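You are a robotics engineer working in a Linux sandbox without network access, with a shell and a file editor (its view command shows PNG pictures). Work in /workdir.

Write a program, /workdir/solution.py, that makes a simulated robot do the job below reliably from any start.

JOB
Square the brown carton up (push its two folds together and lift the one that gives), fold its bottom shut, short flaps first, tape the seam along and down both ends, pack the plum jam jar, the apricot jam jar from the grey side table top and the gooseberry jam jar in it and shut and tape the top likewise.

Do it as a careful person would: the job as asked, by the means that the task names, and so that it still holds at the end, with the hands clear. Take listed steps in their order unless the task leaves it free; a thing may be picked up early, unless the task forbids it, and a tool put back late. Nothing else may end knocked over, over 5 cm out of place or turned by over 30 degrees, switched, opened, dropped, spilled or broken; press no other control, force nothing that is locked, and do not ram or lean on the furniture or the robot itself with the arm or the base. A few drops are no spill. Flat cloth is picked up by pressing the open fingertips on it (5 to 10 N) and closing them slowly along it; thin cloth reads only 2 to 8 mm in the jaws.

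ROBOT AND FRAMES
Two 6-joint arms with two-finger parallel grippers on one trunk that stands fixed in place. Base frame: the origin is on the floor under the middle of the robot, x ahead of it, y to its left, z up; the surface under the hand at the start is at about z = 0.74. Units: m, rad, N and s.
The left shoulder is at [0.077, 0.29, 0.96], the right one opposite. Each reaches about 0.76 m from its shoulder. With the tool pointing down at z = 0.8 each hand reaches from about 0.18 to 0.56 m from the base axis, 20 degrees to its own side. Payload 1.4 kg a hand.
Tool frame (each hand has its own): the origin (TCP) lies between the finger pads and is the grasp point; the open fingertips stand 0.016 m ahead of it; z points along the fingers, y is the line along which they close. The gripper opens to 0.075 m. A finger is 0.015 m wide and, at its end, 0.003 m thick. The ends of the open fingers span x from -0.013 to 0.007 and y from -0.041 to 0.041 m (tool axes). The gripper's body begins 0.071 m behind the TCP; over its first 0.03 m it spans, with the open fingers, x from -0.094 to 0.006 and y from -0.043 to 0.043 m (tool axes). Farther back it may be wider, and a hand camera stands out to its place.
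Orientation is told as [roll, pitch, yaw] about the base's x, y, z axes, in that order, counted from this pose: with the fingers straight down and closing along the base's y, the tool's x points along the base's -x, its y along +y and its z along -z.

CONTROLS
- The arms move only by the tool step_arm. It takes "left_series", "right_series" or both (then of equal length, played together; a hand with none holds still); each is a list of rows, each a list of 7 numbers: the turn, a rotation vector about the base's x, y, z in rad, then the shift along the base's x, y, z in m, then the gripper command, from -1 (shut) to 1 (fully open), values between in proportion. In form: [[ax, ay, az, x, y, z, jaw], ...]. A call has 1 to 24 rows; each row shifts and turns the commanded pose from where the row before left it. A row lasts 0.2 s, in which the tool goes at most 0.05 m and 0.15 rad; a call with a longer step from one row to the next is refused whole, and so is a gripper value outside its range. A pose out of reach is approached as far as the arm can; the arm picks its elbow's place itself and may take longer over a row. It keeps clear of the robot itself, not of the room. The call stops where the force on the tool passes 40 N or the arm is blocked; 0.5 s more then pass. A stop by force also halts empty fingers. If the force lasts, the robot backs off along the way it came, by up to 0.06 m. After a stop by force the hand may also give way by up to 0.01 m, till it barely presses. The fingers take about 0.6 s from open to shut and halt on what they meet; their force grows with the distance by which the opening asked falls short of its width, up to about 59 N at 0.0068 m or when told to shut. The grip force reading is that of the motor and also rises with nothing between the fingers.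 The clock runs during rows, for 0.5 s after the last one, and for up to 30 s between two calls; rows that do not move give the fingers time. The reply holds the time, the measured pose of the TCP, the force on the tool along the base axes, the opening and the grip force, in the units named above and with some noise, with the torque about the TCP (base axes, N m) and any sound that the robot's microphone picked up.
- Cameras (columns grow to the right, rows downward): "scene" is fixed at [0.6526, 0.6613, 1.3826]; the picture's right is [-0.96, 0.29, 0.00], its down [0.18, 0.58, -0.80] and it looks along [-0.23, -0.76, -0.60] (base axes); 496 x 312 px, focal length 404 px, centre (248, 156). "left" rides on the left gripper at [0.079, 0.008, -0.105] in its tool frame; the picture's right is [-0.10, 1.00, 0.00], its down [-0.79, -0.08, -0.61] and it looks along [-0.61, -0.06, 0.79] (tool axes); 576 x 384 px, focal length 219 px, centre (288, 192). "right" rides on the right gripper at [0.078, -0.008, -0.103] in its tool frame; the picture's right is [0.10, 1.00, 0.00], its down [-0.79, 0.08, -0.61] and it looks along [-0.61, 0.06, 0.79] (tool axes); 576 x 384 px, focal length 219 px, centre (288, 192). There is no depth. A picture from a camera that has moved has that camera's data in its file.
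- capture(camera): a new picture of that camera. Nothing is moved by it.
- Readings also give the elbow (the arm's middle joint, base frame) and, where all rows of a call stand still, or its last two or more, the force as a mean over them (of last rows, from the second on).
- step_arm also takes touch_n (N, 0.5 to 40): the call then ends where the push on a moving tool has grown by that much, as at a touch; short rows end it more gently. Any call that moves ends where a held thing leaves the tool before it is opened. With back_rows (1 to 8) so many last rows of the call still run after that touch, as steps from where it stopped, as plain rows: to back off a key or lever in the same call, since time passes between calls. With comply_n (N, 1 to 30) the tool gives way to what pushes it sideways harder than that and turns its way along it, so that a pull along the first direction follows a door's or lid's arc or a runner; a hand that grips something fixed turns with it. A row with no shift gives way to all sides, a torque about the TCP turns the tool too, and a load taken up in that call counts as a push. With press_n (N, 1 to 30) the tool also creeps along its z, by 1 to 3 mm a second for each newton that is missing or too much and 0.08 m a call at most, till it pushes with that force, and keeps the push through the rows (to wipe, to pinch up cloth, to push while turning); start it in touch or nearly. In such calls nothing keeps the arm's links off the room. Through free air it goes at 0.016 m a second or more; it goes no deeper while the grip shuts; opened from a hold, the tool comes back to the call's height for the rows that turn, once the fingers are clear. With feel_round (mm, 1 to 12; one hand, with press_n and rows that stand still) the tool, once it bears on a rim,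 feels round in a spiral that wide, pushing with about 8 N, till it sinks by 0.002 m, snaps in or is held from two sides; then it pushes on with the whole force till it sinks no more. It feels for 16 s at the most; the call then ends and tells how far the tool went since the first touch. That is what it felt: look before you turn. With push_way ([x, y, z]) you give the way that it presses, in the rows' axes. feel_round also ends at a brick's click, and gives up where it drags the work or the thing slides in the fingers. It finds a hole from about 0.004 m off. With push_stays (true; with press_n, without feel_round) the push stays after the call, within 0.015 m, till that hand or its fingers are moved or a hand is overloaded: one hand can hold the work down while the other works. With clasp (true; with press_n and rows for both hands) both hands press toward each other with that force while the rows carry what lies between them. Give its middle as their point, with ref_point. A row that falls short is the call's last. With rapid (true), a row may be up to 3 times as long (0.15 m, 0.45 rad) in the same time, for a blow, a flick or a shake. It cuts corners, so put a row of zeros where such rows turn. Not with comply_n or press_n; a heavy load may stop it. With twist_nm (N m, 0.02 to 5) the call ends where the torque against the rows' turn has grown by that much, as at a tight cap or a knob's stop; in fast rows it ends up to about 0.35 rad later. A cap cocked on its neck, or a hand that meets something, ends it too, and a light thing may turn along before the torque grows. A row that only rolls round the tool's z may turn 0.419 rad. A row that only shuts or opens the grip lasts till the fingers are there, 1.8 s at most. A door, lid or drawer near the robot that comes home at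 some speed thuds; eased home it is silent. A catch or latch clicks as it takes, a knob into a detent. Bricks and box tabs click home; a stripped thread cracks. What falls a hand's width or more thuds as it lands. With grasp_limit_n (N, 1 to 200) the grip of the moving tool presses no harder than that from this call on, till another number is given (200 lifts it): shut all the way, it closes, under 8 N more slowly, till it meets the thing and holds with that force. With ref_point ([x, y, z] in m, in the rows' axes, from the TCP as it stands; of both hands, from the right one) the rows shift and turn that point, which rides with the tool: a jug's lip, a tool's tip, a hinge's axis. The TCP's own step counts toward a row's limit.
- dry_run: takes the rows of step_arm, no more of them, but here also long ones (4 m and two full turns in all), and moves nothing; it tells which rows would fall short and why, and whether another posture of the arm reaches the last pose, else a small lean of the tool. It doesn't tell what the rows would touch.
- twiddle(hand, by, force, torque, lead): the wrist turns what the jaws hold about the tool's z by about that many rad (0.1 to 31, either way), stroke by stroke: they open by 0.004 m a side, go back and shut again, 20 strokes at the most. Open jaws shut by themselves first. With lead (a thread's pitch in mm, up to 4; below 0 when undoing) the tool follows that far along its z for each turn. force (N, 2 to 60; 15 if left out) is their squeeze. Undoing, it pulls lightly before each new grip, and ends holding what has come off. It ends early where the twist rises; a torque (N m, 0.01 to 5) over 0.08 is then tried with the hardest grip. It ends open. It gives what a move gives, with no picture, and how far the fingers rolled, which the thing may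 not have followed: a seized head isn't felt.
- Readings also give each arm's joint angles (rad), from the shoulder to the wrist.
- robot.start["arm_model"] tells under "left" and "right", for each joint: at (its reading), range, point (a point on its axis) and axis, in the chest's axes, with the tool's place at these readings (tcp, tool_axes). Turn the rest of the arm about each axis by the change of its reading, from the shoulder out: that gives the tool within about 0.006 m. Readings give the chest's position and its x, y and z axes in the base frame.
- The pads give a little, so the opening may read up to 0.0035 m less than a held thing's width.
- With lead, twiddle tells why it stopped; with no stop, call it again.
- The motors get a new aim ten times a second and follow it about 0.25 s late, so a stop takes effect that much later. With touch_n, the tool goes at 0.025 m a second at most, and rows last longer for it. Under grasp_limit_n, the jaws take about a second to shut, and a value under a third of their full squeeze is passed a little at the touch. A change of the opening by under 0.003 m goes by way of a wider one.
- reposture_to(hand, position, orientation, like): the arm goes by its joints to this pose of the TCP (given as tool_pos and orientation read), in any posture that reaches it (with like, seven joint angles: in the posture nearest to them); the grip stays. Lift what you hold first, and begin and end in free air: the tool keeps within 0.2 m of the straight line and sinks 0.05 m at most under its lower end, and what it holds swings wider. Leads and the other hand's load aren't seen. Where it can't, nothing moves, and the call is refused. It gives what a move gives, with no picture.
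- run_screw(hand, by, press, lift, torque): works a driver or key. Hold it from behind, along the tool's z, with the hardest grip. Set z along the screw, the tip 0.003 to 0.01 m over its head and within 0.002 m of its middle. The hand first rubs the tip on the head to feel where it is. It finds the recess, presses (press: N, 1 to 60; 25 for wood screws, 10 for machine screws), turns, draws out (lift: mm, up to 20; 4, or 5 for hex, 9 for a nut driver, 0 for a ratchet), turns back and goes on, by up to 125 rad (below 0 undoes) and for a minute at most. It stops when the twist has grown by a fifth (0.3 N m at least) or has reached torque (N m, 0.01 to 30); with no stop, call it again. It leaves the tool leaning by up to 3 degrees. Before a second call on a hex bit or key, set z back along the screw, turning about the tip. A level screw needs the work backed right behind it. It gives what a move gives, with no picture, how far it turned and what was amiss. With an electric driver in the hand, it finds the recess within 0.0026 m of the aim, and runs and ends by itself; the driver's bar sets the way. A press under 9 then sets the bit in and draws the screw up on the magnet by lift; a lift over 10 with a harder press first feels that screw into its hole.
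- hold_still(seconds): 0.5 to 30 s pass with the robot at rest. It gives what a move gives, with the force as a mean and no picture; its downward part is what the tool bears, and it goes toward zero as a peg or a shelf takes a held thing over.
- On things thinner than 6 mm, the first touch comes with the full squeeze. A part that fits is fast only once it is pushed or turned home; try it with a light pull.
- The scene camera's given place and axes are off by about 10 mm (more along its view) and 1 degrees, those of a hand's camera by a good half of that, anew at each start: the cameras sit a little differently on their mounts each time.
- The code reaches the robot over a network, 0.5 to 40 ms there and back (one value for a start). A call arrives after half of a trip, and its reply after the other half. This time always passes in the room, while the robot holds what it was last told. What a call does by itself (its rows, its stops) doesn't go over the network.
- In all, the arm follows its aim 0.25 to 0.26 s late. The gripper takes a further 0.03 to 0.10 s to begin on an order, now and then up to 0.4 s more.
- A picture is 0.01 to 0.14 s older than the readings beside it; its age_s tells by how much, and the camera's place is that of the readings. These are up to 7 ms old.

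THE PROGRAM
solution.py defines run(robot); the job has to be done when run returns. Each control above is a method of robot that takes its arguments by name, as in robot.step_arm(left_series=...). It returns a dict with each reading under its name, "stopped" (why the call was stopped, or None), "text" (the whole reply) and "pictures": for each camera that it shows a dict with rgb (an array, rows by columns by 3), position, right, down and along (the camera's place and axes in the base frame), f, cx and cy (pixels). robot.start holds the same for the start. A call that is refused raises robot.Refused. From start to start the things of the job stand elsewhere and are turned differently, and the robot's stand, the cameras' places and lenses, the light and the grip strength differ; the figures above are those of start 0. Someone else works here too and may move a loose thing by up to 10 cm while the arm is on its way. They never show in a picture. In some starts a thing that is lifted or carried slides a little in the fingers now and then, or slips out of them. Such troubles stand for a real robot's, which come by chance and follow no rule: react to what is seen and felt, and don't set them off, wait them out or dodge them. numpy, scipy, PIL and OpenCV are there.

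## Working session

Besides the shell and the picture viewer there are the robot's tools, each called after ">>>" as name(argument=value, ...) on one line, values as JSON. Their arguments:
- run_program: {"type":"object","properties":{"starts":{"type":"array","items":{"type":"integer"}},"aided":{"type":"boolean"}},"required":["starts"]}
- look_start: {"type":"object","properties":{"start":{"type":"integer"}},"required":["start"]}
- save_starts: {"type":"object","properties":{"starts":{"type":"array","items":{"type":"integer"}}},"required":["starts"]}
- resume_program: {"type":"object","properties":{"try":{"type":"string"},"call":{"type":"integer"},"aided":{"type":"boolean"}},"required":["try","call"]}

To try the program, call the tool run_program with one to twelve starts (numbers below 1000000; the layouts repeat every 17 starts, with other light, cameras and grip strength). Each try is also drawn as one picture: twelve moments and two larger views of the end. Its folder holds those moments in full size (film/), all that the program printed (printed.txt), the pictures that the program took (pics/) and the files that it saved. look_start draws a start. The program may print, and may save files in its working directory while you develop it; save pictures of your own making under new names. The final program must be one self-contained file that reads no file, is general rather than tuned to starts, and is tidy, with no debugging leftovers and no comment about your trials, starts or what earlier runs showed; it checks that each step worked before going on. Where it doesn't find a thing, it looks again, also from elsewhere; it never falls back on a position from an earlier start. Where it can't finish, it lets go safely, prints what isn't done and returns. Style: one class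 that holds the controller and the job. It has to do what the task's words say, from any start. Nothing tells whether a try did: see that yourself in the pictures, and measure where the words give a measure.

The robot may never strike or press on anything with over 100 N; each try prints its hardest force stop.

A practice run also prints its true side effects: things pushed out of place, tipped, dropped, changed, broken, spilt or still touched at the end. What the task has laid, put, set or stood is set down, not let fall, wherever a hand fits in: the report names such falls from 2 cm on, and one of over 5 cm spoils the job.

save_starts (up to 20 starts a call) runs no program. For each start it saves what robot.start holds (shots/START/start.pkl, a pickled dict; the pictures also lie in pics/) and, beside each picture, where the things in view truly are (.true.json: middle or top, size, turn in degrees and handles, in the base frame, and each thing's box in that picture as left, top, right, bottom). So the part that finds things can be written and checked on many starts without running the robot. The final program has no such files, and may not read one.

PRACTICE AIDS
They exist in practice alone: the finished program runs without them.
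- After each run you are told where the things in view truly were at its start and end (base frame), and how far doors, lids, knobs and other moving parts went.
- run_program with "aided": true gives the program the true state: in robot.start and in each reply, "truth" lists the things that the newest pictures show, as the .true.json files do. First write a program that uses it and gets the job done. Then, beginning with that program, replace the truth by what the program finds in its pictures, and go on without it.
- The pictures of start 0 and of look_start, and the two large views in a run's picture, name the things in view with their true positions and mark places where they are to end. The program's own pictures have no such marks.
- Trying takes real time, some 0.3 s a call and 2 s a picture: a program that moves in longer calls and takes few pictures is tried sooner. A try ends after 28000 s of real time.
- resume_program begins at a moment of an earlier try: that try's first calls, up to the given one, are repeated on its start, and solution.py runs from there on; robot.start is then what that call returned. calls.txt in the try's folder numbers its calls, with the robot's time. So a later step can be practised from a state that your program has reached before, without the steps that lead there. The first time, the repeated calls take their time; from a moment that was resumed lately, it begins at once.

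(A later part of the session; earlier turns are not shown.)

```bash
cd /workdir && cat src/d_carton.py; cat t41.py
```

```text
    # ------------------------------------------------------------ squaring and turning the carton

    def at(self, *local):
        return self.origin + self.axes @ vec(*local)

    def feel(self, hand, p, R, point):
        """Press lightly on what lies at a pose. Returns how much higher it is than thought."""
        self.go(**{hand: [(p + 0.005 * UP, R)]}, step=0.008)
        self.go(**{hand: [(p - 0.001 * UP, R)]}, step=0.002, pushes={hand: -3 * UP}, rest=1)
        high = -self.lag(hand, point)[2] - 0.001
        self.go(**{hand: [(p + (high + 0.005) * UP, R)]}, step=0.003, pushes={hand: np.zeros(3)}); print('feel',hand,'%.1f'%(high*1000))
        return np.clip(high, -0.006, 0.008)

    def plan_hook(self, angles, other):
        """Poses at which the lower right finger comes to the free fold and has it at each angle, and that fingertip."""
        u, v = self.axes[:, 0], self.axes[:, 1]
        radii = np.interp(angles, np.radians([20, 60]), [0.135, 0.122])
        arc = np.stack([-LONG / 2 - radii * np.cos(angles) - CARD * np.sin(angles), 0 * angles,
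                        CARD + radii * np.sin(angles) - CARD * np.cos(angles)], 1)
        arc = np.vstack([arc[0] + (-0.02, 0, 0.035), arc[0] + (-0.02, 0, -0.003), arc])
        azimuth, tilt, roll, across = grid(bearing(u) + np.arange(-0.6, 0.61, 0.1), np.arange(0.3, 1.0, 0.05),
                                           (-np.pi / 2, np.pi / 2), (-0.02, -0.01, 0, 0.01))
        R = leaning(azimuth, tilt, roll)
        tip = TIP - np.sign(R[:, 2, 1, None]) * Y * 0.0315
        offset = across[:, None] * v - 0.01 * np.abs(R[:, :, 0] @ u)[:, None] * u - spin(R, tip)
        hook = self.origin + arc @ self.axes.T + offset[:, None]
        cost = 0.8 * np.abs(azimuth - bearing(u)) + 2 * np.abs(tilt - 0.4) + 10 * np.abs(across + 0.02)
        i = self.choose('the free fold', 'right', hook, R[:, None], cost, width=0.06, tips=False, ignore=['carton'],
                        enough=0.015, other=other)
        print('hook',azimuth[i]-bearing(u),tilt[i],across[i])
        return hook[i], R[i], tip[i]

    def plan_pin(self):
        """The pose at which the shut left fingertips touch the edge of the upper short flap."""
        v = self.axes[:, 1]
        azimuth, tilt, roll = grid(bearing(v) + np.arange(-0.3, 0.31, 0.05), np.arange(0.55, 1.0, 0.05), (-np.pi / 2, np.pi / 2))
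        R = leaning(azimuth, tilt, roll)
        edge = self.at(-0.02, -0.114, 0.008) - (np.abs(v @ R[:, :, :2]) @ (0.01, 0.003))[:, None] * v - R @ TIP
        i = self.choose('the lower flap', 'left', edge[:, None] + np.array([0.03 * UP + 0.012 * v, -0.009 * v, 0.012 * v]), R[:, None],
                        2 * np.abs(azimuth - bearing(v)) + 2 * tilt, tips=False, ignore=['carton', 'arm'], enough=0.003)
        print('pin',azimuth[i]-bearing(v),tilt[i])
        return edge[i], R[i]

    def pin_lower_layer(self, edge, R):
        """Set the left fingertips on the narrow strip of the lower flap that the upper one leaves bare."""
        v = self.axes[:, 1]
        if self.opening > FLAT:
            self.travel('left', edge - 0.015 * v + 0.02 * UP, R, jaw=-1.0)
            self.go(left=[(edge - 0.008 * v + 0.002 * UP, R), (edge + 0.004 * v + 0.002 * UP, R), (edge + 0.004 * v - 0.004 * UP, R)], step=0.004)
            return
        self.travel('left', edge + 0.014 * v + 0.03 * UP, R, jaw=-1.0)
        self.confirm_carton('left')
        edge = edge + self.feel('left', edge + 0.014 * v + 0.0052 * UP, R, TIP) * UP
        for _ in range(3):
            self.go(left=[(edge - 0.01 * v + 0.011 * UP, R), (edge - 0.01 * v, R)], step=0.005)
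            self.settle('left', within=0.0007, tries=3); self.show('left')
            self.go(left=[(edge + 0.004 * v, R)], step=0.002)
            self.settle('left', tries=2); self.show('left')
            self.go(left=[(edge + 0.0055 * v - 0.004 * UP, R)], step=0.0015); self.show('left')
            self.stay(4, pushes={'left': -7 * UP + 0.7 * v}); self.show('left'); self.spy('left')
            sunk = 0.004 + self.lag('left')[2]; print('sunk',sunk)
            if 0 < sunk < 0.0048:
                return
            self.stay(2, pushes={'left': np.zeros(3)})
            self.shift('left', 0.012 * UP - 0.003 * v, step=0.004)
            edge = edge + 0.004 * v
        raise Slipped('the lower flap could not be held')

    def push_fold(self):
        """Hold the lower layer, lift the free fold and push it toward the other one, so far that it springs back to square."""
        u, v, pin = self.axes[:, 0], self.axes[:, 1], self.plan_pin()
        shares = vec(0, 0, 0.025, 0.05, 0.08, 0.11, 0.15, 0.22, 0.33, 0.44, 0.55, 0.66, 0.78, 0.89, 1)
        angles = self.opening + (np.radians(135) - self.opening) * shares
        hook, R, tip = self.plan_hook(angles, self.posture('left', *pin))
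        self.travel('right', hook[0], R, jaw=0.6)
        self.confirm_carton('right')
        if self.opening == FLAT:
            hook = hook + self.feel('right', hook[1], R, tip) * UP
        self.go(right=[(hook[1] + 0.003 * UP, R)], step=0.005)
        self.settle('right', tries=2)
        self.pin_lower_layer(*pin)
        self.stay(4, pushes={'left': -14 * UP + v})
        self.go(right=[(hook[2], R)], step=0.003)
        slid = 0.0
        for p, angle in zip(hook[2:], angles):
            force = np.interp(angle, np.radians([20, 35, 60, 90]), [5.0, 4.0, 2.5, 1.5])
            self.go(right=[(p + slid * u, R)], step=0.004 + 0.003 * angle, rest=int(angle < 0.4),
                    pushes={'right': force * (u - (angle > 1.5) * UP), 'left': -14 * UP + v - 0.3 * force * u}); self.show('right',pt=tip); self.show('left')
            if angle < 0.4:
                slid -= self.lag('right', tip) @ u; print('slid %.1f'%(slid*1000))
            if slid > 0.025:
                break
        else:
            self.robot.hold_still(seconds=20)
            self.go(right=[(p + slid * u, R) for p in hook[-2:1 + np.searchsorted(angles, 1.4):-1]], step=0.015, pushes={'right': np.zeros(3)})
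            self.opening = np.pi / 2
        self.shift('right', -0.04 * u + 0.02 * UP, pushes={'right': np.zeros(3)})
        self.stay(2, pushes={'left': np.zeros(3)})
        self.shift('left', -0.03 * v + 0.02 * UP, step=0.008)

    def square_up(self):
        if self.opening == FLAT:
            self.place_flat(); self.ck('placed')
        if self.opening < np.radians(82):
            self.push_fold()
            self.refind_carton(); self.ck('opened')
        if self.opening < np.radians(82):
            raise Unfinished('the carton sprang back')
        self.square = True

    def middle(self):
        return self.at(-SHORT / 2 * np.cos(self.opening), 0, CARD + SHORT / 2 * np.sin(self.opening))

    def panel(self, name):
        """Middle of a flap's crease (or of a wall), and the directions along, outward and to its inner face."""
        origin, axes = carton_panels(self.opening, self.flaps)[name][:2]
        return self.at(*origin), self.axes @ axes

    def corners(self):
        return self.origin + np.vstack(carton_pieces(self.opening, self.flaps)) @ self.axes.T

    def flap_grips(self, hand, name):
        """Poses at which the fingers can pinch a flap by its edge, and their costs."""
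        crease, axes = self.panel(name)
        along, out, inner = axes.T
        askew, flip, aside = (a[:, None] for a in grid(np.arange(-0.9, 0.91, 0.1), (-1, 1), (-0.03, 0, 0.03)))
        p, R = crease + 0.055 * out + aside * along, frame(np.tan(askew) * along - out, y=flip * inner)
        shape = hand_balls(hand, 0.056)
        free = (self.carton_distance(p[:, None] + shape[:, :3] @ np.swapaxes(R, 1, 2)) - shape[:, 3]).min(1) > 0.003
        return p[free], R[free], (0.5 * np.abs(askew) + 3 * np.abs(aside))[free, 0]

    def carry_carton(self, end, spot, direction):
        """Take the carton by a flap of one end and stand it with that end up, at a spot, its long side in a direction."""
        middle, corners = self.middle(), self.corners()
        out = self.axes[:, 1] * (1 if end == 'top' else -1)
        rise = np.arccos(np.clip(out[2], -1, 1)) * unit(np.cross(out, UP))
        risen = vec(0, 0.25, 0.5, 0.75, 1, 1, 1)[:, None]
        lift = vec(0, 0.012, 0.025, 0.03, 0.03, 0.02, 0) * (0 if self.packed else 1 if out[2] < 0.7 else 0.5)
        nearest = (direction - bearing(turn(rise) @ self.axes[:, 0]) + np.pi / 2) % np.pi - np.pi / 2
        holds = [(wall, 0.0) for wall in WALLS]
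        if abs(out[2]) < 0.5:
            holds += product([max(WALLS, key=lambda wall: self.panel(wall)[0][2])], (0.15, 0.3, 0.45, 0.6))
        plans = []
        for yaw, moved in product((nearest, nearest - np.sign(nearest) * np.pi), (vec(0, 0, 0, 0.2, 0.6, 1, 1), vec(0, 0.1, 0.4, 0.7, 0.9, 1, 1))):
            M = turn(moved[:, None] * yaw * UP) @ turn(risen * rise)
            swung = (corners - middle) @ np.swapaxes(M, 1, 2)
            centres = middle + moved[:, None] * (vec(*spot[:2], 0) - middle)
            centres[:, 2] = TABLE + lift - swung[..., 2].min(1)
            squeeze = min([0.015] + [distance(centres[1:, None] + swung[1:]).min() for distance in self.obstacles.values()])
            for hand, (wall, ahead) in product(HANDS, holds):
                p, R, cost = self.flap_grips(hand, (wall, end))
                places, turns = centres + spin(M, p[:, None] - middle), M @ R[:, None]
                ends = places[:, [0, -1]] - 0.042 * turns[:, [0, -1]][..., 2]
                backed = eased(hand, ends, turns[:, [0, -1]])
                backed[:, 0], turns[:, 0] = (turn(ahead * unit(rise)) @ a[:, 0] for a in (backed, turns))
                places = np.concatenate([ends[:, :1], places, ends[:, 1:]], 1)
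                turns = np.concatenate([backed[:, :1], turns, backed[:, 1:]], 1)
                score, i = self.best(hand, places, turns, cost + 0.2 * abs(yaw) + 0.4 * (wall in WALLS[1::2])
                                     + 2 * ahead - 30 * squeeze, 0.05, ignore=['carton', 'arm'])
                if i is not None:
                    plans.append((score, hand, list(zip(places[i], turns[i])), M[-1], centres[-1]))
        if not plans:
            raise Unfinished('no flap to carry the carton by is in reach')
        score, hand, path, M, centre = max(plans, key=lambda plan: plan[0]); print('carry',hand,'%.2f'%score)
        self.park(OTHER[hand])
        self.travel(hand, *path[0], jaw=0.5)
        self.confirm_carton(hand)
        self.go(**{hand: path[1:2]}, step=0.01)
        self.stay(6, jaws={hand: -1.0}); self.show(hand)
        if self.width(hand) < 0.0005:
            raise Slipped('the fingers missed the flap')
        self.take_up(hand, 'carton', 0.0, TIP, TIP, [])
        self.go(**{hand: path[2:-2]}, step=0.012, swing=0.06)
        self.go(**{hand: path[-2:-1]}, step=0.005)
        self.release(hand, 0.056)
        self.origin, self.axes = centre + M @ (self.origin - middle), M @ self.axes
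        self.go(**{hand: path[-1:]}, step=0.01)

    def turn_over(self):
        """Lift the carton between two fingertips on its long sides, below and beside its centre of gravity,
        so that it swings most of the way round, and roll it down onto its bottom."""
        top, way = self.seam()
        across, spot = np.cross(way, UP), vec(*top[:2], TABLE)
        stages = np.array([(0.04, 0.046, 0.018, 0), (0.04, 0.046, 0, 0), (0.065, 0.217, 0, 0.5), (0.065, 0.186, 0, 0.5),
                           (0.015, 0.181, 0, 0.75), (-0.04, 0.155, 0, 1), (-0.045, 0.122, 0, 1), (-0.045, 0.122, 0.022, 1)])
        pivots = spot + stages[:, :1] * way + stages[:, 1:2] * UP
        paths, other, toward = {}, None, {'left': -across, 'right': across}
        for hand in HANDS:
            R = leaning(*grid(np.arange(-np.pi, np.pi, 0.15), np.arange(0.5, 1.5, 0.1), np.arange(-np.pi, np.pi, np.pi / 6)))
            shape = hand_balls(hand, 0)
            R = R[(((shape[:, :3] - TIP) @ np.swapaxes(R, 1, 2)) @ toward[hand] + shape[:, 3]).max(1) < -0.004]
            k, rolled = grid(np.arange(len(R)), (0, -0.3, 0.3, -0.6, 0.6))
            R = turn(rolled[:, None, None] * stages[:, 3:] * across) @ R[k, None]
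            off = SHORT / 2 + CARD + 0.008 * np.abs(R[..., 0] @ across) + stages[:, 2]
            p = pivots - off[..., None] * toward[hand] - R @ TIP
            cost = np.abs(R[:, 0, :, 2] @ toward[hand] - 0.75) + 2 * np.abs(np.abs(R[:, 0, :, 0] @ across) - 0.3) + np.abs(rolled)
            i = self.choose('a long wall', hand, p, R, cost, ignore=['carton'] + ['arm'] * (other is None), other=other)
            paths[hand], other = list(zip(p[i], R[i])), self.posture(hand, p[i], R[i]); print('tip',hand,rolled[i],f(R[i,0,:,2]@np.column_stack([way,across,UP]),2),f(R[i,0,:,1]@np.column_stack([way,across,UP]),2))
        for hand in HANDS:
            self.travel(hand, *paths[hand][0], jaw=-1.0)
        self.confirm_carton('right')
        self.go(**{h: paths[h][1:2] for h in HANDS}, step=0.006)
        self.settle(*HANDS, within=0.003, tries=2)
        self.stay(4, pushes={h: 4 * toward[h] for h in HANDS}); self.show(*HANDS)
        self.go(**{h: paths[h][2:3] for h in HANDS}, step=0.008, rest=5); self.show(*HANDS); self.spy('left')
        self.go(**{h: paths[h][3:-1] for h in HANDS}, step=0.006, rest=1); self.show(*HANDS); self.spy('left')
        self.stay(2, pushes={h: np.zeros(3) for h in HANDS})
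        self.go(**{h: paths[h][-1:] for h in HANDS}, step=0.008)
        M = turn(np.pi * across)
        self.origin, self.axes = spot + M @ (self.origin - top), M @ self.axes
import os; os.environ['OMP_NUM_THREADS']=os.environ['OPENBLAS_NUM_THREADS']='1'
from off import *
def contrast(view,line,across):
    pts=line+vec(-0.012,0,0.012,-0.045,0.045)[:,None,None]*across
    px=project(view,pts); st,hue=sample(view['strength'],px),np.radians(sample(view['hue'],px))
    tint=st*np.exp(1j*hue); ok=in_sight(view,px).all(0)&(st[3:]>0.2).all(0)
    return np.where(ok,np.abs(tint[:3].mean(0)-tint[3:].mean(0)),np.nan)
def w(r):
    out=[]; vs=[]
    for fn in sorted(glob.glob(r+'/view_*.pkl')):
        d=pickle.load(open(fn,'rb'))
        if 'check_tape' in d['stack'] and 'refind_carton' not in d['stack']: vs.append((fn,d))
    for (fa,a),(fb,b) in zip(vs[::2],vs[1::2]):
        s=layout(0); s.__dict__.update({k:v for k,v in b['state'].items() if v is not None}); s.edge=None
        views=[coloured(x['view']) for x in (a,b)]; Dev.fit_carton(s,views)
        top,way=s.seam(); across=np.cross(way,UP)
        line=top+np.linspace(-0.09,0.09,10)[:,None]*way
        c=np.array([contrast(v,line,across) for v in views])
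        o='%s %s seam '%(r[5:].replace('start',''),fa[-8:-4])+' '.join('%2.0f'%(100*x) if x==x else ' -' for x in np.fmax(*c))
        for v in views:
            end=-SIDE[v['name']]*way; corner=top+0.104*end
            o+=' | %.2f '%(unit(v['place']-corner)@end)+' '.join('%2.0f'%(100*x) if x==x else ' -' for x in contrast(v,corner-vec(0.012,0.022,0.032,0.075)[:,None]*UP,across))
        out.append(o)
    return out
from multiprocessing import Pool
with Pool(2) as P:
    for o in P.imap(w,sorted(glob.glob('runs/076*')+glob.glob('runs/079*'))):
        for l in o: print(l)
```

```bash
cd /workdir && cat src/ca_sight.py
```

```text
    # ------------------------------------------------------------ finding things

    def spot_flat(self, views):
        """Search the table for the flat carton, a tan sheet with something else all round. Tells whether it showed."""
        x, y, angle = grid(np.arange(0.1, 0.75, 0.02), np.arange(-0.55, 0.55, 0.02), np.arange(0, 2.8, 0.14))
        middles, axes = np.column_stack([x, y, TABLE + 0 * x]), turn(angle[:, None] * UP) * (1, -1, 1)
        sheet = np.transpose(grid(np.linspace(-0.155, 0.155, 6), np.linspace(-0.103, 0.103, 4), [0.01]))
        beside = np.vstack([np.transpose(grid(np.linspace(-0.15, 0.15, 4), (-0.135, 0.135), [0.0])),
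                            np.transpose(grid((-0.187, 0.187), np.linspace(-0.1, 0.1, 3), [0.0]))])
        inner, outer = (sum(votes(v, 'card', middles[:, None] + marks @ np.swapaxes(axes, 1, 2)) for v in views) for marks in (sheet, beside))
        i = np.argmax(inner - 0.7 * outer)
        self.origin, self.axes, self.opening = middles[i] + 0.07 * axes[i, :, 0], axes[i], FLAT; print('spot flat %.2f %.2f'%(inner[i],outer[i]))
        return inner[i] > 0.4 and outer[i] < 0 and self.fit_carton(views) > 0.85

    def spot_leaflet(self, views):
        """Search behind the flat carton for the leaflet, by its drawings. Tells whether it showed."""
        def match(feet, angles):
            axes = np.swapaxes(turn(angles[..., None] * UP), -1, -2)
            return sum(votes(v, 'card', feet[..., None, :] + DRAWINGS @ axes)
                       - 0.7 * votes(v, 'card', feet[..., None, :] + PAPER @ axes) for v in views)

        along, behind, angle = grid(np.arange(-0.35, 0.25, 0.015), np.arange(0.08, 0.36, 0.015), np.arange(-0.6, 0.61, 0.08))
        feet, angle = self.origin + np.column_stack([along, behind, 0 * along]) @ self.axes.T, angle + bearing(-self.axes[:, 0])
        i = match(feet, angle).argmax()
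        score, x = climb(lambda x: match(feet[i] + np.r_[x[:2], 0], angle[i] + x[2]), vec(0.01, 0.01, 0.05), self.random, 0.1)
        self.note_leaflet(feet[i] + np.r_[x[:2], 0], turn((angle[i] + x[2]) * UP)); print('spot leaflet %.2f'%score)
        return score > 0.7

    def spot_edge(self, views):
        """Find the table's near edge: the line before the leaflet at which the pale top ends in most views."""
        foot, axes = self.leaflet
        depth, slope = grid(np.arange(0.26, 0.46, 0.002), np.arange(-0.1, 0.101, 0.01))
        x, score = np.linspace(-0.45, 0.3, 50), 0
        lines = foot + x[:, None] * axes[:, 0] + (slope[:, None] * x - depth[:, None])[..., None] * axes[:, 1]
        for view in views:
            pixels = np.array([project(view, lines + side * axes[:, 1]) for side in (0.003, -0.003)])
            grey, strength = sample(view['grey'], pixels) + 1, sample(view['strength'], pixels)
            plain = in_sight(view, pixels).all(0) & (grey[0] > 80) & (grey[1] > 55) & (strength[0] < 0.16)
            score += (plain * np.minimum(np.abs(np.log(grey[0] / grey[1])) + strength[1] - strength[0], 0.2)).mean(1)
        i = score.argmax(); print('edge %.3f %.2f %.2f'%(depth[i],slope[i],score[i]))
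        A = turn(slope[i] * UP) @ axes
        self.note_edge(foot - depth[i] * axes[:, 1] - 0.39 * A[:, 0], A)

    def find_counter(self):
        """Find the counter's face: of the lines along it that show from all sides, the nearest."""
        corner, axes = self.edge
        top = corner + (COUNTER - TABLE) * UP
        back, slope = grid(np.arange(0, 0.14, 0.002), np.arange(-0.06, 0.061, 0.015))
        y, views, scores = np.linspace(-0.05, -0.25, 40), [], []
        lines = top + (slope[:, None] * y - back[:, None])[..., None] * axes[:, 0] + y[:, None] * axes[:, 1]
        for _ in range(3):
            views.append(self.look_at('left', disc(top + axes @ vec(-0.06, -0.12, 0), 0.1, 8), views))
            pixels = np.array([project(views[-1], lines + side * axes[:, 0]) for side in (-0.003, 0.003)])
            grey, strength = sample(views[-1]['grey'], pixels) + 1, sample(views[-1]['strength'], pixels)
            plain = in_sight(views[-1], pixels).all(0) & (grey[0] > 80)
            scores.append((plain * np.minimum(np.abs(np.log(grey[0] / grey[1])) + np.abs(strength[1] - strength[0]), 0.2)).mean(1))
        score = np.median(scores, 0); print('counter',f(np.max(scores,1),2),'%.2f'%score.max(),back[score.argmax()])
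        if score.max() > 0.08:
            self.note_edge(corner - back[score > 0.8 * score.max()].min() * axes[:, 0], axes)

    def spot_gun(self, views):
        """Search the table for the tape gun, by its red hub and handle. Tells whether it showed."""
        x, y = grid(np.arange(-0.1, 0.8, 0.008), np.arange(-0.8, 0.8, 0.008))
        hubs = np.column_stack([x, y, GUN_LEVEL + 0.025 + 0 * x])
        hubs = hubs[np.abs(((hubs - self.leaflet[0]) @ self.leaflet[1])[:, 1] + 0.12) < 0.27]
        red = sum(votes(v, 'red', hubs[:, None] + disc(0, 0.024, 8)) for v in views)
        orange = sum(votes(v, 'apricot', hubs[:, None] + disc(0, 0.046, 8)) for v in views)
        hub = hubs[np.minimum(red, 2 * orange).argmax()]
        axes = turn(np.arange(0, 2 * np.pi, 0.08)[:, None] * UP)
        middles = hub - axes @ ROLL - 0.025 * UP
        handles = middles[:, None] + np.linspace((-0.14, -0.018, 0.012), (-0.035, -0.018, 0.012), 8) @ np.swapaxes(axes, 1, 2)
        i = sum(np.maximum(votes(v, 'red', handles), 0) for v in views).argmax()

        def placed(x):
            A = turn(x[2] * UP) @ axes[i]
            return hub + np.r_[x[:2], -0.025] - A @ ROLL, A

        def parts(x):
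            middle, A = placed(x)
            return [middle + part @ A.T for part in RED_PARTS]

        x = climb(lambda x: covered(views, 'red', parts(x)), vec(0.006, 0.006, 0.06), self.random)[1]
        sure = [agreement(views, 'red', [part]) for part in parts(x)]; self.sure=sure
        if sure[0] > 0.75:
            self.note_gun(*placed(x))
        return min(sure) > 0.75

    def spot_jar(self, name, views):
        """Search the table for a standing jar: a yellow lid over jam of its colour. Tells whether it showed."""
        x, y = grid(*[np.arange(-0.8, 0.8, 0.007)] * 2)
        feet = self.leaflet[0] + np.column_stack([x, y, 0 * x])[np.abs(y + 0.12) < 0.27] @ self.leaflet[1].T
        for other in set(self.jars) - {name}:
            feet = feet[np.linalg.norm(feet - self.jars[other], axis=1) > 0.035]
        lid = sum(votes(v, 'lid', feet[:, None] + disc((JAR_HEIGHT - 0.002) * UP, 0.017, 8)) for v in views)
        feet, lid = feet[lid > 0.4], lid[lid > 0.4]
        jam = np.array([agreement(views, name, [np.vstack([disc(foot + z * UP, JAR_RADIUS, 8) for z in (0, 0.05)])]) for foot in feet])
        jam = np.minimum(jam, 0.3) + 0.12 * (np.linalg.norm(feet - self.jars.get(name, 0), axis=1) < 0.025)
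        if max(jam, default=0) < 0.1:
            return False
        foot = feet[np.argmax(lid * jam)]; self.sure=(lid[np.argmax(lid*jam)],max(jam))
        shape = np.vstack([disc(z * UP, LID_RADIUS, 24) for z in (JAR_HEIGHT - LID_HEIGHT, JAR_HEIGHT)])
        glancing = [v for v in views if unit(v['place'] - foot - JAR_HEIGHT * UP)[2] < 0.35]

        def score(by):
            return covered(views, 'lid', [foot + by + shape]) - covered(glancing, 'lid', [foot + by + shape[24:]]) - 2e6 * by[2] ** 2

        by = climb(score, vec(0.006, 0.006, 0.003), self.random)[1]
        if agreement(views, 'lid', [foot + by + shape]) < 0.6:
            return False
        self.note_jar(name, foot + by)
        return True

    def unmasked(self, view):
        """The view without the word of the pixels that may show the counter, whose wood has the card's colour."""
        if self.edge is None:
            return view
        corner, axes = self.edge
        image, place = evidence(view, 'card'), (view['place'] - corner) @ axes
        way = rays(view, np.dstack(np.meshgrid(*map(np.arange, image.shape[::-1])))) @ axes
        hit = place + way * (-place[0] / np.minimum(way[..., :1], -1e-6))
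        image[(hit[..., 1] < 0.02) & (np.abs(hit[..., 2] + 0.3) < 0.47) & (way[..., 0] < 0)] = 0
        return view

    def fit_carton(self, views):
        """Fit the carton's place, its squareness and, if it stands, its upper flaps to views. Returns how well they agree."""
        middle, axes, opening, flaps = self.middle(), self.axes, self.opening, dict(self.flaps)
        free = [(wall, 'top' if axes[2, 1] > 0 else 'bottom') for wall in WALLS] if abs(axes[2, 1]) > 0.7 else []

        def pieces(x):
            self.opening = opening + x[3] if min(opening, opening + x[3]) > 0.12 else FLAT
            self.flaps.update({name: min(flaps.get(name, 0.0) + change, np.pi / 2) for name, change in zip(free, x[4:])})
            self.axes, self.origin = turn(x[2] * UP) @ axes, np.zeros(3)
            corners = self.corners()
            self.origin = np.r_[(middle - self.middle())[:2] + x[:2], TABLE - corners[:, 2].min()]
            return (self.origin + corners).reshape(-1, 8, 3)

        def score(x):
            seen = covered(views, 'card', pieces(x))
            return seen - 800 * np.abs(x[4:]).sum() - 1000 * self.square * np.log1p(((self.opening - SQUARE) / 0.03) ** 2)

        x, steps = np.zeros(4 + len(free)), vec(0.012, 0.012, 0.08, 0.08, *[0.2] * len(free))
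        x[:4] = climb(lambda pose: score(np.r_[pose, x[4:]]), steps[:4], self.random, 0.15)[1]
        for k, name in enumerate(free, 4):
            x = max([x] + [np.r_[x[:k], a - flaps.get(name, 0.0), x[k + 1:]] for a in np.arange(-0.35, 1.6, 0.12)], key=score)
        x = x + climb(lambda more: score(x + more), 0.4 * steps, self.random, 0.06)[1]
        return agreement(views, 'card', pieces(x))

    def spot_carton(self, views):
        """Find the carton near where it should be, else lying in any way within a hand's length. Tells whether it showed."""
        origin, axes, opening, flaps, middle = self.origin, self.axes, self.opening, dict(self.flaps), self.middle()
        sure = self.fit_carton(views); print('     fit %.3f'%sure)
        if sure > 0.92:
            return True
        ways = [(s * axis, opening) for axis in axes.T for s in (1, -1)] if self.square else [(UP, a) for a in (FLAT, 0.4, 0.9, 1.5)]
        x, y, angle = grid(*[np.arange(-0.12, 0.121, 0.03)] * 2, np.arange(-1.5, 1.6, 0.3) if self.square else (-0.5, -0.25, 0, 0.25, 0.5))
        shifts, turns, fits = np.column_stack([x, y, 0 * x]) + middle, turn(angle[:, None] * UP), []
        for up, self.opening in ways:
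            self.flaps, self.origin = dict(flaps), np.zeros(3)
            self.axes = turn(np.arccos(np.clip(up[2], -1, 1)) * unit(np.cross(up + 1e-6 * axes[:, 0], UP))) @ axes
            corners = self.corners() - self.middle()
            shifts[:, 2] = TABLE - corners[:, 2].min()
            hull = corners[ConvexHull(corners).vertices]
            i = np.argmax([covered(views, 'card', [shift + hull @ M.T]) for shift, M in zip(shifts, turns)])
            self.origin, self.axes = shifts[i] - turns[i] @ self.middle(), turns[i] @ self.axes
            sure = self.fit_carton(views)
            fits.append((covered(views, 'card', self.corners().reshape(-1, 8, 3)) * (sure > 0.92), self.origin, self.axes, self.opening, self.flaps)); print('     class',f(up),'%.2f %.3f %d'%(self.opening,sure,fits[-1][0]))
        score, *state = max(fits, key=lambda fit: fit[0])
        self.origin, self.axes, self.opening, self.flaps = state if score > 0 else (origin, axes, opening, flaps)
        return score > 0

    def seek(self, what, spot, marks, hands):
        """Look for a thing where it should be; failing that, from other places and with the scene camera."""
        views = []
        for hand in hands * (6 // len(hands)):
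            if len(views) == 4:
                spot([self.look('scene')])
            wider = 0.06 * disc(0, 1, 4)[:, None] * (len(views) >= 2)
            views.append(self.look_at(hand, np.vstack(marks() + wider), views[-3:]))
            if len(views) >= len(hands) and spot(views[-2:]):
                return
        raise Unfinished(f'{what} is not to be seen')

    def refind_carton(self, hands=HANDS):
        self.seek('the carton', self.spot_carton, lambda: self.corners()[::5], hands)

    def refind_gun(self):
        self.seek('the tape gun', self.spot_gun, lambda: self.gun[0] + GUN_BALLS[:, :3] @ self.gun[1].T, ('right',))

    def refind_jar(self, name, hand):
        """Look for a jar, first from where the hand is. Returns how far it is from where it was."""
        was = self.jars.get(name, self.leaflet[0] + self.leaflet[1] @ vec(-0.35, -0.18, 0))
        if not self.spot_jar(name, [self.look(hand)]):
            self.seek(f'the {name} jar', lambda views: self.spot_jar(name, views),
                      lambda: disc(self.jars.get(name, was) + 0.03 * UP, 0.08, 6), (hand, OTHER[hand]))
        return np.linalg.norm((self.jars[name] - was)[:2])

    def confirm(self, what, hand, colour, pieces, strays):
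        """Make sure, just before the touch, that a thing has not been moved."""
        view = self.look(hand)
        values = evidence(view, colour)[outline(view, pieces) > 0]; print('     confirm',what,hand,len(values),'%.2f'%(np.sum(values<-0.5)/(np.sum(np.abs(values)>0.5)+200)))
        if np.sum(values < -0.5) > strays * (np.sum(np.abs(values) > 0.5) + 200):
            raise Slipped(f'{what} is not where it was')

    def confirm_carton(self, hand):
        self.confirm('the carton', hand, 'card', self.corners().reshape(-1, 8, 3), 0.2)

    def confirm_gun(self, hand):
        self.confirm('the tape gun', hand, 'red', [self.gun[0] + part @ self.gun[1].T for part in RED_PARTS], 0.4)

    def find_things(self):
        """Find the carton and the leaflet roughly, calibrate the arms on the carton, then find all things well."""
        self.origin, self.obstacles = None, {'unseen': lambda P: P[..., 2] - TABLE - 0.18}
        views = [coloured(self.raw_view(self.robot.start, 'scene'))] if self.reply is self.robot.start else [self.look('scene')]
        for hand, side in product(HANDS * 2, (-0.2, 0.2)):
            if any(self.spot_flat([v]) for v in views[::-1]) and any(self.spot_leaflet([v]) for v in views[::-1]):
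                break
            self.origin = None
            self.park(OTHER[hand])
            views += [self.look_at(hand, disc(vec(0.45, side, TABLE), 0.2, 8), views), self.look('scene')]
        else:
            self.origin = None
            raise Unfinished('the carton and its leaflet are not to be seen')
        self.obstacles['unseen'] = lambda P: np.minimum(P[..., 2] - TABLE - 0.065, self.obstacles['leaflet'](P) - 0.02)
        self.park('left')
        close = []
        for hand in ('right', 'left'):
            close += self.survey(hand, 8)
            self.park(hand)
        agreeing = np.reshape(self.calibrate(close), (2, -1)); print('calib',f(agreeing[0]),f(agreeing[1]))
        if np.sort(agreeing)[:, 2].min() < 40:
            raise Unfinished('the views of the flat carton do not agree')
        close = [self.placed(view, self.errors[view['name']]) for view in close]
        self.spot_leaflet(close)
        self.spot_edge(close)
        views = [views[0], self.look('scene')]
        if not any(self.spot_gun(some) for some in (close, views)) and self.gun is None:
            self.note_gun(self.leaflet[0] + self.leaflet[1] @ vec(0.33, -0.15, GUN_LEVEL - TABLE), self.leaflet[1])
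        for name in JARS:
            if not any(self.spot_jar(name, some) for some in (close, views)):
                self.refind_jar(name, 'left')
        self.refind_gun()
        self.find_counter()
        self.park('left')
        del self.obstacles['unseen']
        self.note_strip()
        self.plan_station()
```

```bash
cd /workdir && cat t39.py; for s in 25 28; do echo == $s; grep -n -A42 "CK long" runs/079_start$s/log.txt | head -60 | cut -c1-170; done
```

```text
import re,glob,sys
for r in sorted(glob.glob('/workdir/runs/%s*'%sys.argv[1])):
    o=None;pend=''
    for l in open(r+'/log.txt'):
        if l.startswith('steady'):
            if o: print(o)
            o=r.split('_')[-1][5:]+': '; pend=''
        if o is None: continue
        if 'heard' in l: pend+=''.join(w[0].upper() if w[0]!='r' else 'r' for w in re.findall(r'\w+',l.split('heard:')[1]))
        m=re.match(r'\[(\d+)\] (\S+) (\S+) roller \((\S+),(\S+),(\S+)\) a (\d+) F \((\S+),(\S+),(\S+)\) left \S+ \(([^,]+),',l)
        if m:
            o+='%s%d/%d%s '%(pend and '['+pend+']',float(m[4]),float(m[6]),'!' if abs(float(m[11]))>4.5 else ''); pend=''
        if l.startswith(('CK laid','Trying')): print(o+l[:40].strip()); o=None
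== 25
167:CK long call 346 t 622 cpu 47
168-[350]      gun True (0.98,0.92) err(0,3,0) 0.9 tilt 0
169-     regrip (1.2,1.2,0.0)
170-[353] |r tip(-129.6,111.0,-454.7) e(0.3,0.0,-0.9) r0 F(0.0,-0.1,0.2) w21.9
171-steady (0.400,1.100,-1.571,0.075,0.081)
172-[357] -122 -50 roller (-122.0,1.0,-51.6) a 97 F (0.1,-0.6,0.2) left (58,-10,2) (0.9,0.6,-11.5)
173-   [360] heard: rip
174-[360] -116 -50 roller (-112.1,0.6,-48.7) a 98 F (5.7,0.2,0.3) left (58,-10,0) (-1.5,0.6,-18.1)
175-   [361] heard: rip
176-[361] -116 -3 roller (-112.3,-1.2,-2.6) a 98 F (5.4,1.0,0.8) left (58,-10,0) (-1.5,0.5,-18.2)
177-[362] -110 20 roller (-91.3,1.1,17.0) a 100 F (-0.6,1.0,0.2) left (58,-10,0) (-1.5,0.5,-18.2)
178-[363] -98 20 roller (-94.6,-1.3,19.6) a 98 F (-0.2,1.0,0.1) left (58,-9,2) (0.6,0.5,-11.1)
179-   [364] heard: rip
180-[364] -96 12 roller (-92.1,0.9,11.1) a 98 F (0.1,-0.2,-5.4) left (57,-9,2) (0.5,0.5,-11.2)
181-   [365] heard: rip, rip
182-[365] -30 12 roller (-32.0,0.7,11.7) a 90 F (0.6,-0.2,-5.6) left (57,-9,2) (0.6,0.5,-11.1)
183-CK half call 365 t 661 cpu 48
184-   [367] heard: rip
185-   [370] heard: rip, rip, rip
186-   [371] heard: rip, rip, rip
187-[371] 82 11 roller (77.5,1.1,11.2) a 53 F (1.7,2.4,-4.2) left (82,-67,-38) (0.7,-0.4,-10.1)
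188-   [372] heard: rip
189-[372] 98 11 roller (94.8,2.0,11.3) a 49 F (0.5,-0.7,-6.7) left (82,-67,-38) (0.7,-0.4,-10.1)
190-CK edge call 372 t 684 cpu 48
191-[373] 94 11 roller (92.3,-1.5,14.2) a 49 F (1.2,1.8,0.4) left (82,-67,-38) (0.7,-0.4,-10.2)
192-[374] 120 11 roller (120.7,-0.5,9.7) a 45 F (0.7,1.9,1.6) left (82,-67,-38) (0.8,-0.4,-10.1)
193-[375] 120 -12 roller (121.7,0.6,-13.2) a 41 F (-0.1,0.0,0.3) left (83,-67,-38) (1.3,-0.6,-10.0)
194-   [377] heard: rip
195-[377] 113 -14 roller (100.9,4.5,-11.3) a 39 F (-3.7,1.9,0.9) left (82,-66,-39) (4.2,-0.7,-10.2)
196-   [378] heard: rip
197-[378] 113 -40 roller (100.7,6.4,-42.8) a 39 F (-3.1,3.0,1.4) left (82,-67,-38) (4.0,-0.4,-10.4)
198-[379] 113 -53 roller (100.2,8.5,-55.9) a 43 F (-3.9,1.6,0.7) left (82,-67,-38) (4.0,-0.4,-10.4)
199-CK down call 379 t 697 cpu 49
200-   [380] heard: snap
201-[380] 100 -55 roller (76.9,9.8,-55.9) a 55 F (-2.3,2.4,0.9) left (80,-70,-38) (5.0,0.3,-10.6)
202-[381] 106 -55 roller (105.1,0.6,-57.7) a 59 F (0.6,2.2,1.9) left (80,-70,-38) (1.5,0.4,-11.0)
203-[382] 140 -30 roller (141.4,0.9,-32.8) a 59 F (0.2,1.5,1.3) left (81,-70,-38) (1.5,0.4,-11.0)
204-CK laid call 391 t 730 cpu 51
205-     fit 0.951
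206-[397]      carton True moved (69,43,0) y (0.00,0.00,-1.00) open 87.5 fb:89 lb:90 bb:89 rb:89
207-     truth 11 res 1.1 moved (16,-25,1) (0.0,0.0,18.8) open 87.2 fb:90 lb:90 bb:90 rb:90
208-     tape left 12 0.22 1.00 0.59
209-Trying again: the tape does not lie as it should.
--
252:CK long call 457 t 814 cpu 56
253-[460]      gun True (0.98,0.93) err(0,2,0) 1.0 tilt 0
254-     regrip (-1.5,1.3,0.0)
255-[466] |r tip(249.4,110.6,-477.4) e(-0.7,-0.4,-0.8) r0 F(0.2,-0.9,0.1) w21.9
256-steady (0.300,1.100,-1.571,0.075,0.083)
257-[470] -122 -50 roller (-130.8,-1.9,-43.3) a 95 F (0.4,0.1,-3.0) left (65,-5,1) (0.7,0.1,-11.7)
258-   [475] heard: rip
259-[475] -116 -50 roller (-113.0,-1.0,-48.1) a 98 F (5.7,0.4,0.1) left (64,-6,0) (-1.5,0.2,-17.5)
260-Trying again: the right arm does not reach that far.
261-!475 the right arm does not reach that far @draw<tape_seam<shut_and_tape
262-     bb:90 fb:90 lb:90 lw:87 | F (2,-1,-2) -10.0 90 old
263-   [481] heard: snap
264-     fit 0.964
265-[492]      carton True moved (-8,-6,0) y (0.00,0.00,-1.00) open 87.8 fb:89 lb:90 bb:90 rb:89
266-     truth 11 res 1.1 moved (-3,-2,1) (0.1,-0.1,-0.2) open 87.2 fb:90 lb:90 bb:90 rb:90
267-[495]      gun True (0.98,0.91) err(1,2,0) 0.3 tilt 0
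== 28
163:CK long call 334 t 601 cpu 42
164-[337]      gun True (0.98,0.97) err(0,1,0) -0.3 tilt 0
165-     regrip (-1.2,-0.3,0.0)
166-   [338] STOP stopped in row 7 (right hand): the force on the tool passed its limit at 40 N (the readings are from after the stop); the commanded pose is now the meas
167-      gaps left {'carton': 12} (0.82,0.54,1.33,0.74,1.59,-0.02)
168-      gaps right {'table': 7, 'trunk': 19, 'gun': 8} (-1.16,0.27,2.53,0.29,1.55,1.75)
169-Trying again: a move was cut short: stopped in row 7 (right hand): the force on the tool passed its limit at 40 N (the readings are from after the stop); the commande
170-!338 a move was cut short: stopped in row 7 (right hand): the force on the  @take_gun
171-     bb:83 fb:79 lb:92 lw:87 rb:93 | F (9,-1,3) 134.0 90 
172-[344]      gun True (0.98,0.89) err(2,1,0) 0.9 tilt 0
173-[347]      gun True (0.98,0.97) err(0,1,0) -0.1 tilt 0
174-     regrip (-3.1,0.2,0.0)
175-[349] |r tip(137.8,110.0,507.1) e(2.1,-1.0,-1.0) r0 F(-0.2,0.0,0.2) w21.8
176-steady (0.500,1.100,-1.571,0.075,0.079)
177-[353] -122 -50 roller (-121.1,-1.0,-53.0) a 97 F (-0.3,1.5,0.5) left (57,-4,2) (-0.2,0.4,-12.9)
178-[358] -116 -50 roller (-116.9,0.3,-49.7) a 97 F (5.9,0.4,-0.4) left (56,-3,-2) (-1.5,0.2,-17.7)
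179-   [359] heard: rip, rip
180-[359] -116 -3 roller (-116.5,-0.7,-2.5) a 97 F (5.7,1.0,1.2) left (56,-3,-2) (-1.7,0.2,-17.9)
181-[360] -114 20 roller (-107.9,0.1,17.2) a 98 F (0.2,1.8,0.2) left (55,-3,-2) (-1.3,0.2,-17.4)
182-[361] -102 20 roller (-101.2,0.1,17.4) a 97 F (-0.2,0.9,-0.5) left (53,-3,1) (0.8,0.3,-10.8)
183-   [362] heard: rip
184-[362] -100 12 roller (-100.7,-1.6,13.8) a 97 F (-0.2,0.4,-7.1) left (53,-3,1) (0.8,0.3,-10.8)
185-   [363] heard: rip, rip, rip
186-[363] -30 12 roller (-32.9,-1.2,13.7) a 90 F (0.2,0.0,-6.6) left (53,-3,1) (0.9,0.3,-10.7)
187-CK half call 363 t 655 cpu 44
188-   [368] heard: rip, rip, rip
189-   [369] heard: rip, rip, rip, rip
190-[369] 82 13 roller (77.8,0.6,12.9) a 54 F (1.1,1.4,-5.2) left (92,-62,-37) (-4.3,0.5,-14.5)
191-[370] 98 13 roller (105.3,10.7,-10.1) a 51 F (-0.8,-0.5,-4.1) left (92,-62,-37) (-4.2,0.5,-14.5)
192-CK edge call 370 t 676 cpu 45
193-[371] 105 13 roller (105.7,1.4,4.7) a 50 F (0.7,2.5,1.2) left (92,-62,-36) (-4.2,0.5,-14.5)
194-[372] 120 13 roller (122.3,0.6,10.3) a 45 F (-0.4,0.1,-0.2) left (92,-62,-37) (-4.2,0.5,-14.4)
195-[373] 120 -12 roller (120.9,0.8,-15.2) a 41 F (-0.1,0.6,0.2) left (92,-62,-37) (-4.2,0.5,-14.4)
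196-   [376] heard: rip
197-[376] 113 -14 roller (100.9,5.2,-13.8) a 40 F (-4.7,1.1,-0.2) left (93,-62,-36) (-1.6,0.4,-14.3)
198-   [377] heard: rip
199-[377] 113 -40 roller (101.1,6.9,-43.4) a 39 F (-4.9,0.6,-0.6) left (93,-62,-36) (-1.6,0.4,-14.3)
200-[378] 113 -53 roller (100.9,7.2,-55.2) a 43 F (-5.0,0.1,-0.9) left (93,-62,-37) (-1.4,0.4,-14.2)
201-CK down call 378 t 690 cpu 45
202-   [379] heard: snap
203-[379] 100 -55 roller (56.3,25.2,-62.4) a 53 F (-1.9,-1.0,-0.8) left (93,-62,-37) (-1.3,0.3,-14.2)
204-[380] 106 -55 roller (106.3,2.3,-59.1) a 59 F (0.3,1.0,1.0) left (92,-62,-37) (-4.8,0.3,-14.7)
205-[381] 140 -30 roller (143.7,0.7,-32.1) a 60 F (-0.5,-0.5,-0.7) left (92,-62,-37) (-4.8,0.3,-14.7)
--
260:CK long call 458 t 811 cpu 55
261-[461]      gun True (0.98,0.97) err(2,2,0) 0.8 tilt 0
262-     regrip (-2.2,0.5,0.0)
263-[463] |r tip(-319.7,110.2,504.5) e(0.6,-0.8,1.7) r0 F(0.8,3.1,0.3) w21.8
264-steady (0.300,1.100,-1.571,0.075,0.083)
265-   [466] STOP stopped in row 21 (right hand): the force on the tool passed its limit at 40 N (the readings are from after the stop); the commanded pose is now the mea
266-      gaps left {'carton': 7} (0.80,0.82,0.87,1.06,1.95,0.75)
267-      gaps right {'carton': -15} (0.12,1.15,0.50,-0.28,0.10,0.35)
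268-Trying again: a move was cut short: stopped in row 21 (right hand): the force on the tool passed its limit at 40 N (the readings are from after the stop); the command
269-!466 a move was cut short: stopped in row 21 (right hand): the force on the @travel<tape_seam<shut_and_tape
270-     bb:90 fb:90 ft:1 lb:92 lw:87 rb:93 | F (-3,-1,2) -179.0 90 
271-     fit 0.946
272-[483]      carton True moved (0,0,0) y (0.00,0.00,-1.00) open 87.4 fb:88 lb:90 bb:89 rb:86
273-     truth 11 res 1.1 moved (0,-2,1) (0.1,0.0,-2.6) open 87.3 fb:90 lb:92 bb:90 rb:93
274-[486]      gun True (0.98,0.95) err(3,1,0) 0.9 tilt 0
275-CK overfolded call 487 t 877 cpu 65
```

```bash
cd /workdir && grep -n "COLOURS\|def coloured\|def votes\|def evidence\|def sample\|def in_sight" -A8 src/b_things.py | head -110; tail -n 3 runs/079*/printed.txt | cut -c1-420
```

```text
111:COLOURS = {'card': (35, 72, 0.22), 'tape': (50, 76, 0.66), 'red': (-6, 22, 0.42), 'lid': (71, 87, 0.28),
112-           'plum': (-45, -8, 0.22), 'apricot': (33, 72, 0.6), 'gooseberry': (89, 110, 0.3)}
113-
114-
115:def coloured(view):
116-    """The view with each pixel's warmth, grey level, hue and strength of colour."""
117-    rgb = cv2.GaussianBlur(view['rgb'].astype(np.float32), (0, 0), 0.5)
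118-    tint = -np.diff(np.log(rgb + 4), axis=2)
119-    pale = (rgb.min(2) > 80) & (rgb.max(2) < 250) & (np.abs(tint) < (0.15, 0.3)).all(2)
120-    tint -= np.median(tint[pale], 0) if pale.any() else 0
121-    return {**view, 'warm': rgb[..., 0] - rgb[..., 2], 'grey': rgb.mean(2), 'strength': np.hypot(tint[..., 0], tint[..., 1]),
122-            'hue': np.degrees(bearing(tint)), 'evidence': {}}
123-
--
125:def evidence(view, colour):
126-    """For each pixel: 1 where it has the colour, -1 where it is pale, 0 where something else may hide the colour."""
127-    if colour not in view['evidence']:
128:        low, high, least = COLOURS[colour]
129-        strong = np.clip((view['strength'] - least) / 0.08 + 0.5, 0, 1) * (view['hue'] > low) * (view['hue'] < high) * (view['grey'] > 28)
130-        pale = np.clip((0.22 - view['strength']) / 0.08 + 0.5, 0, 1) * np.clip((view['grey'] - 80) / 40, 0, 1)
131-        jam = sum(np.maximum(evidence(view, name), 0) for name in JARS) * (np.abs(view['hue'] - 78) > 11) if colour == 'lid' else 0
132-        pixels = np.dstack(np.meshgrid(*(np.arange(n) + 0.5 for n in strong.shape[::-1])))
133-        view['evidence'][colour] = ((strong - pale - jam) * in_sight(view, pixels, 1)).astype(np.float32)
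134-    return view['evidence'][colour]
135-
136-
137:def votes(view, colour, P):
138-    """The mean evidence for a colour at sets of points."""
139-    image = evidence(view, colour)
140-    columns, rows = np.moveaxis(np.clip(project(view, P), 0, np.subtract(image.shape[::-1], 1)).astype(int), -1, 0)
141-    return image[rows, columns].mean(-1)
142-
143-
144-def outline(view, pieces):
145-    """A mask of where some convex pieces, each given by its corners, show in a view."""
--
181:def sample(image, pixels):
182-    return map_coordinates(image, [pixels[..., 1] - 0.5, pixels[..., 0] - 0.5], order=1, mode='nearest')
183-
184-
185:def in_sight(view, pixels, border=4):
186-    """Which pixels lie in the picture and are not covered by the camera's own hand."""
187-    u, v = pixels[..., 0], pixels[..., 1]
188-    columns, rows = 2 * view['centre']
189-    seen = (u > border) & (u < columns - border) & (v > border) & (v < rows - border)
190-    if view['name'] in HANDS:
191-        spread = np.abs(u - 288) - view['width'] * 750
192-        seen &= ~((v > 148) & (spread < np.minimum(12 + (v - 148) * 0.85, 115))
193-                  & ((spread > -14 - (v - 148) * 0.1) | (v > 240)))
==> runs/079_start19/printed.txt <==
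 overfolded:956 long:1007 half:1028 edge:1035 down:1043 
!1049 the tape was cut on the way @tape_seam<shut_and_tape
 cpu 93

==> runs/079_start20/printed.txt <==
 overfolded:521 long:572 half:593 edge:600 down:608 laid:620 taped:627 flipped:667 plum:710 apricot:748 gooseberry:789 packed:796 short:828 overfolded:854 long:919 half:940 edge:947 down:957 laid:969 
!975 the tape does not lie as it should @check_tape<shut_and_tape
 overfolded:990 long:1040 half:1061 edge:1068 down:1076 laid:1088 taped:1095 cpu 102

==> runs/079_start21/printed.txt <==
 overfolded:1119 long:1169 half:1188 edge:1195 down:1203 
!1209 the tape was cut on the way @tape_seam<shut_and_tape
 cpu 126

==> runs/079_start22/printed.txt <==
 
!477 no flap to carry the carton by is in reach @carry_carton<stand_at_station
 cpu 72

==> runs/079_start23/printed.txt <==
 short:1066 overfolded:1090 
!1151 a flap does not give @strokes<fold_long<shut_and_tape
 cpu 108

==> runs/079_start25/printed.txt <==
 overfolded:611 
!613 a move was cut short: out of reach @travel<straddle<fold_long<shut_and_tape
 cpu 73

==> runs/079_start26/printed.txt <==
 overfolded:442 
!482 a move was cut short: stopped in row 7 (left hand): the arm was blocke @fold_long<shut_and_tape
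 cpu 49

==> runs/079_start27/printed.txt <==
 overfolded:865 long:922 
!941 the tape did not catch on the end wall @tape_seam<shut_and_tape
 cpu 85

==> runs/079_start28/printed.txt <==
 overfolded:503 
!505 a move was cut short: out of reach @travel<straddle<fold_long<shut_and_tape
 cpu 68

==> runs/079_start29/printed.txt <==
 overfolded:1089 long:1137 half:1156 edge:1163 down:1171 
!1177 the tape was cut on the way @tape_seam<shut_and_tape
 cpu 127

==> runs/079_start31/printed.txt <==
 overfolded:655 
!677 a flap does not give @strokes<fold_long<shut_and_tape
 short:744 overfolded:770 long:846 half:869 edge:876 down:882 laid:894 taped:901 cpu 85

==> runs/079_start33/printed.txt <==
 overfolded:425 long:474 half:491 edge:498 down:505 laid:517 
!524 the tape does not lie as it should @check_tape<shut_and_tape
 overfolded:539 long:590 half:611 edge:618 down:625 laid:637 taped:645 flipped:685 plum:721 apricot:765 gooseberry:802 packed:809 short:841 overfolded:865 long:928 half:948 edge:955 down:962 laid:975 taped:982 cpu 100
```

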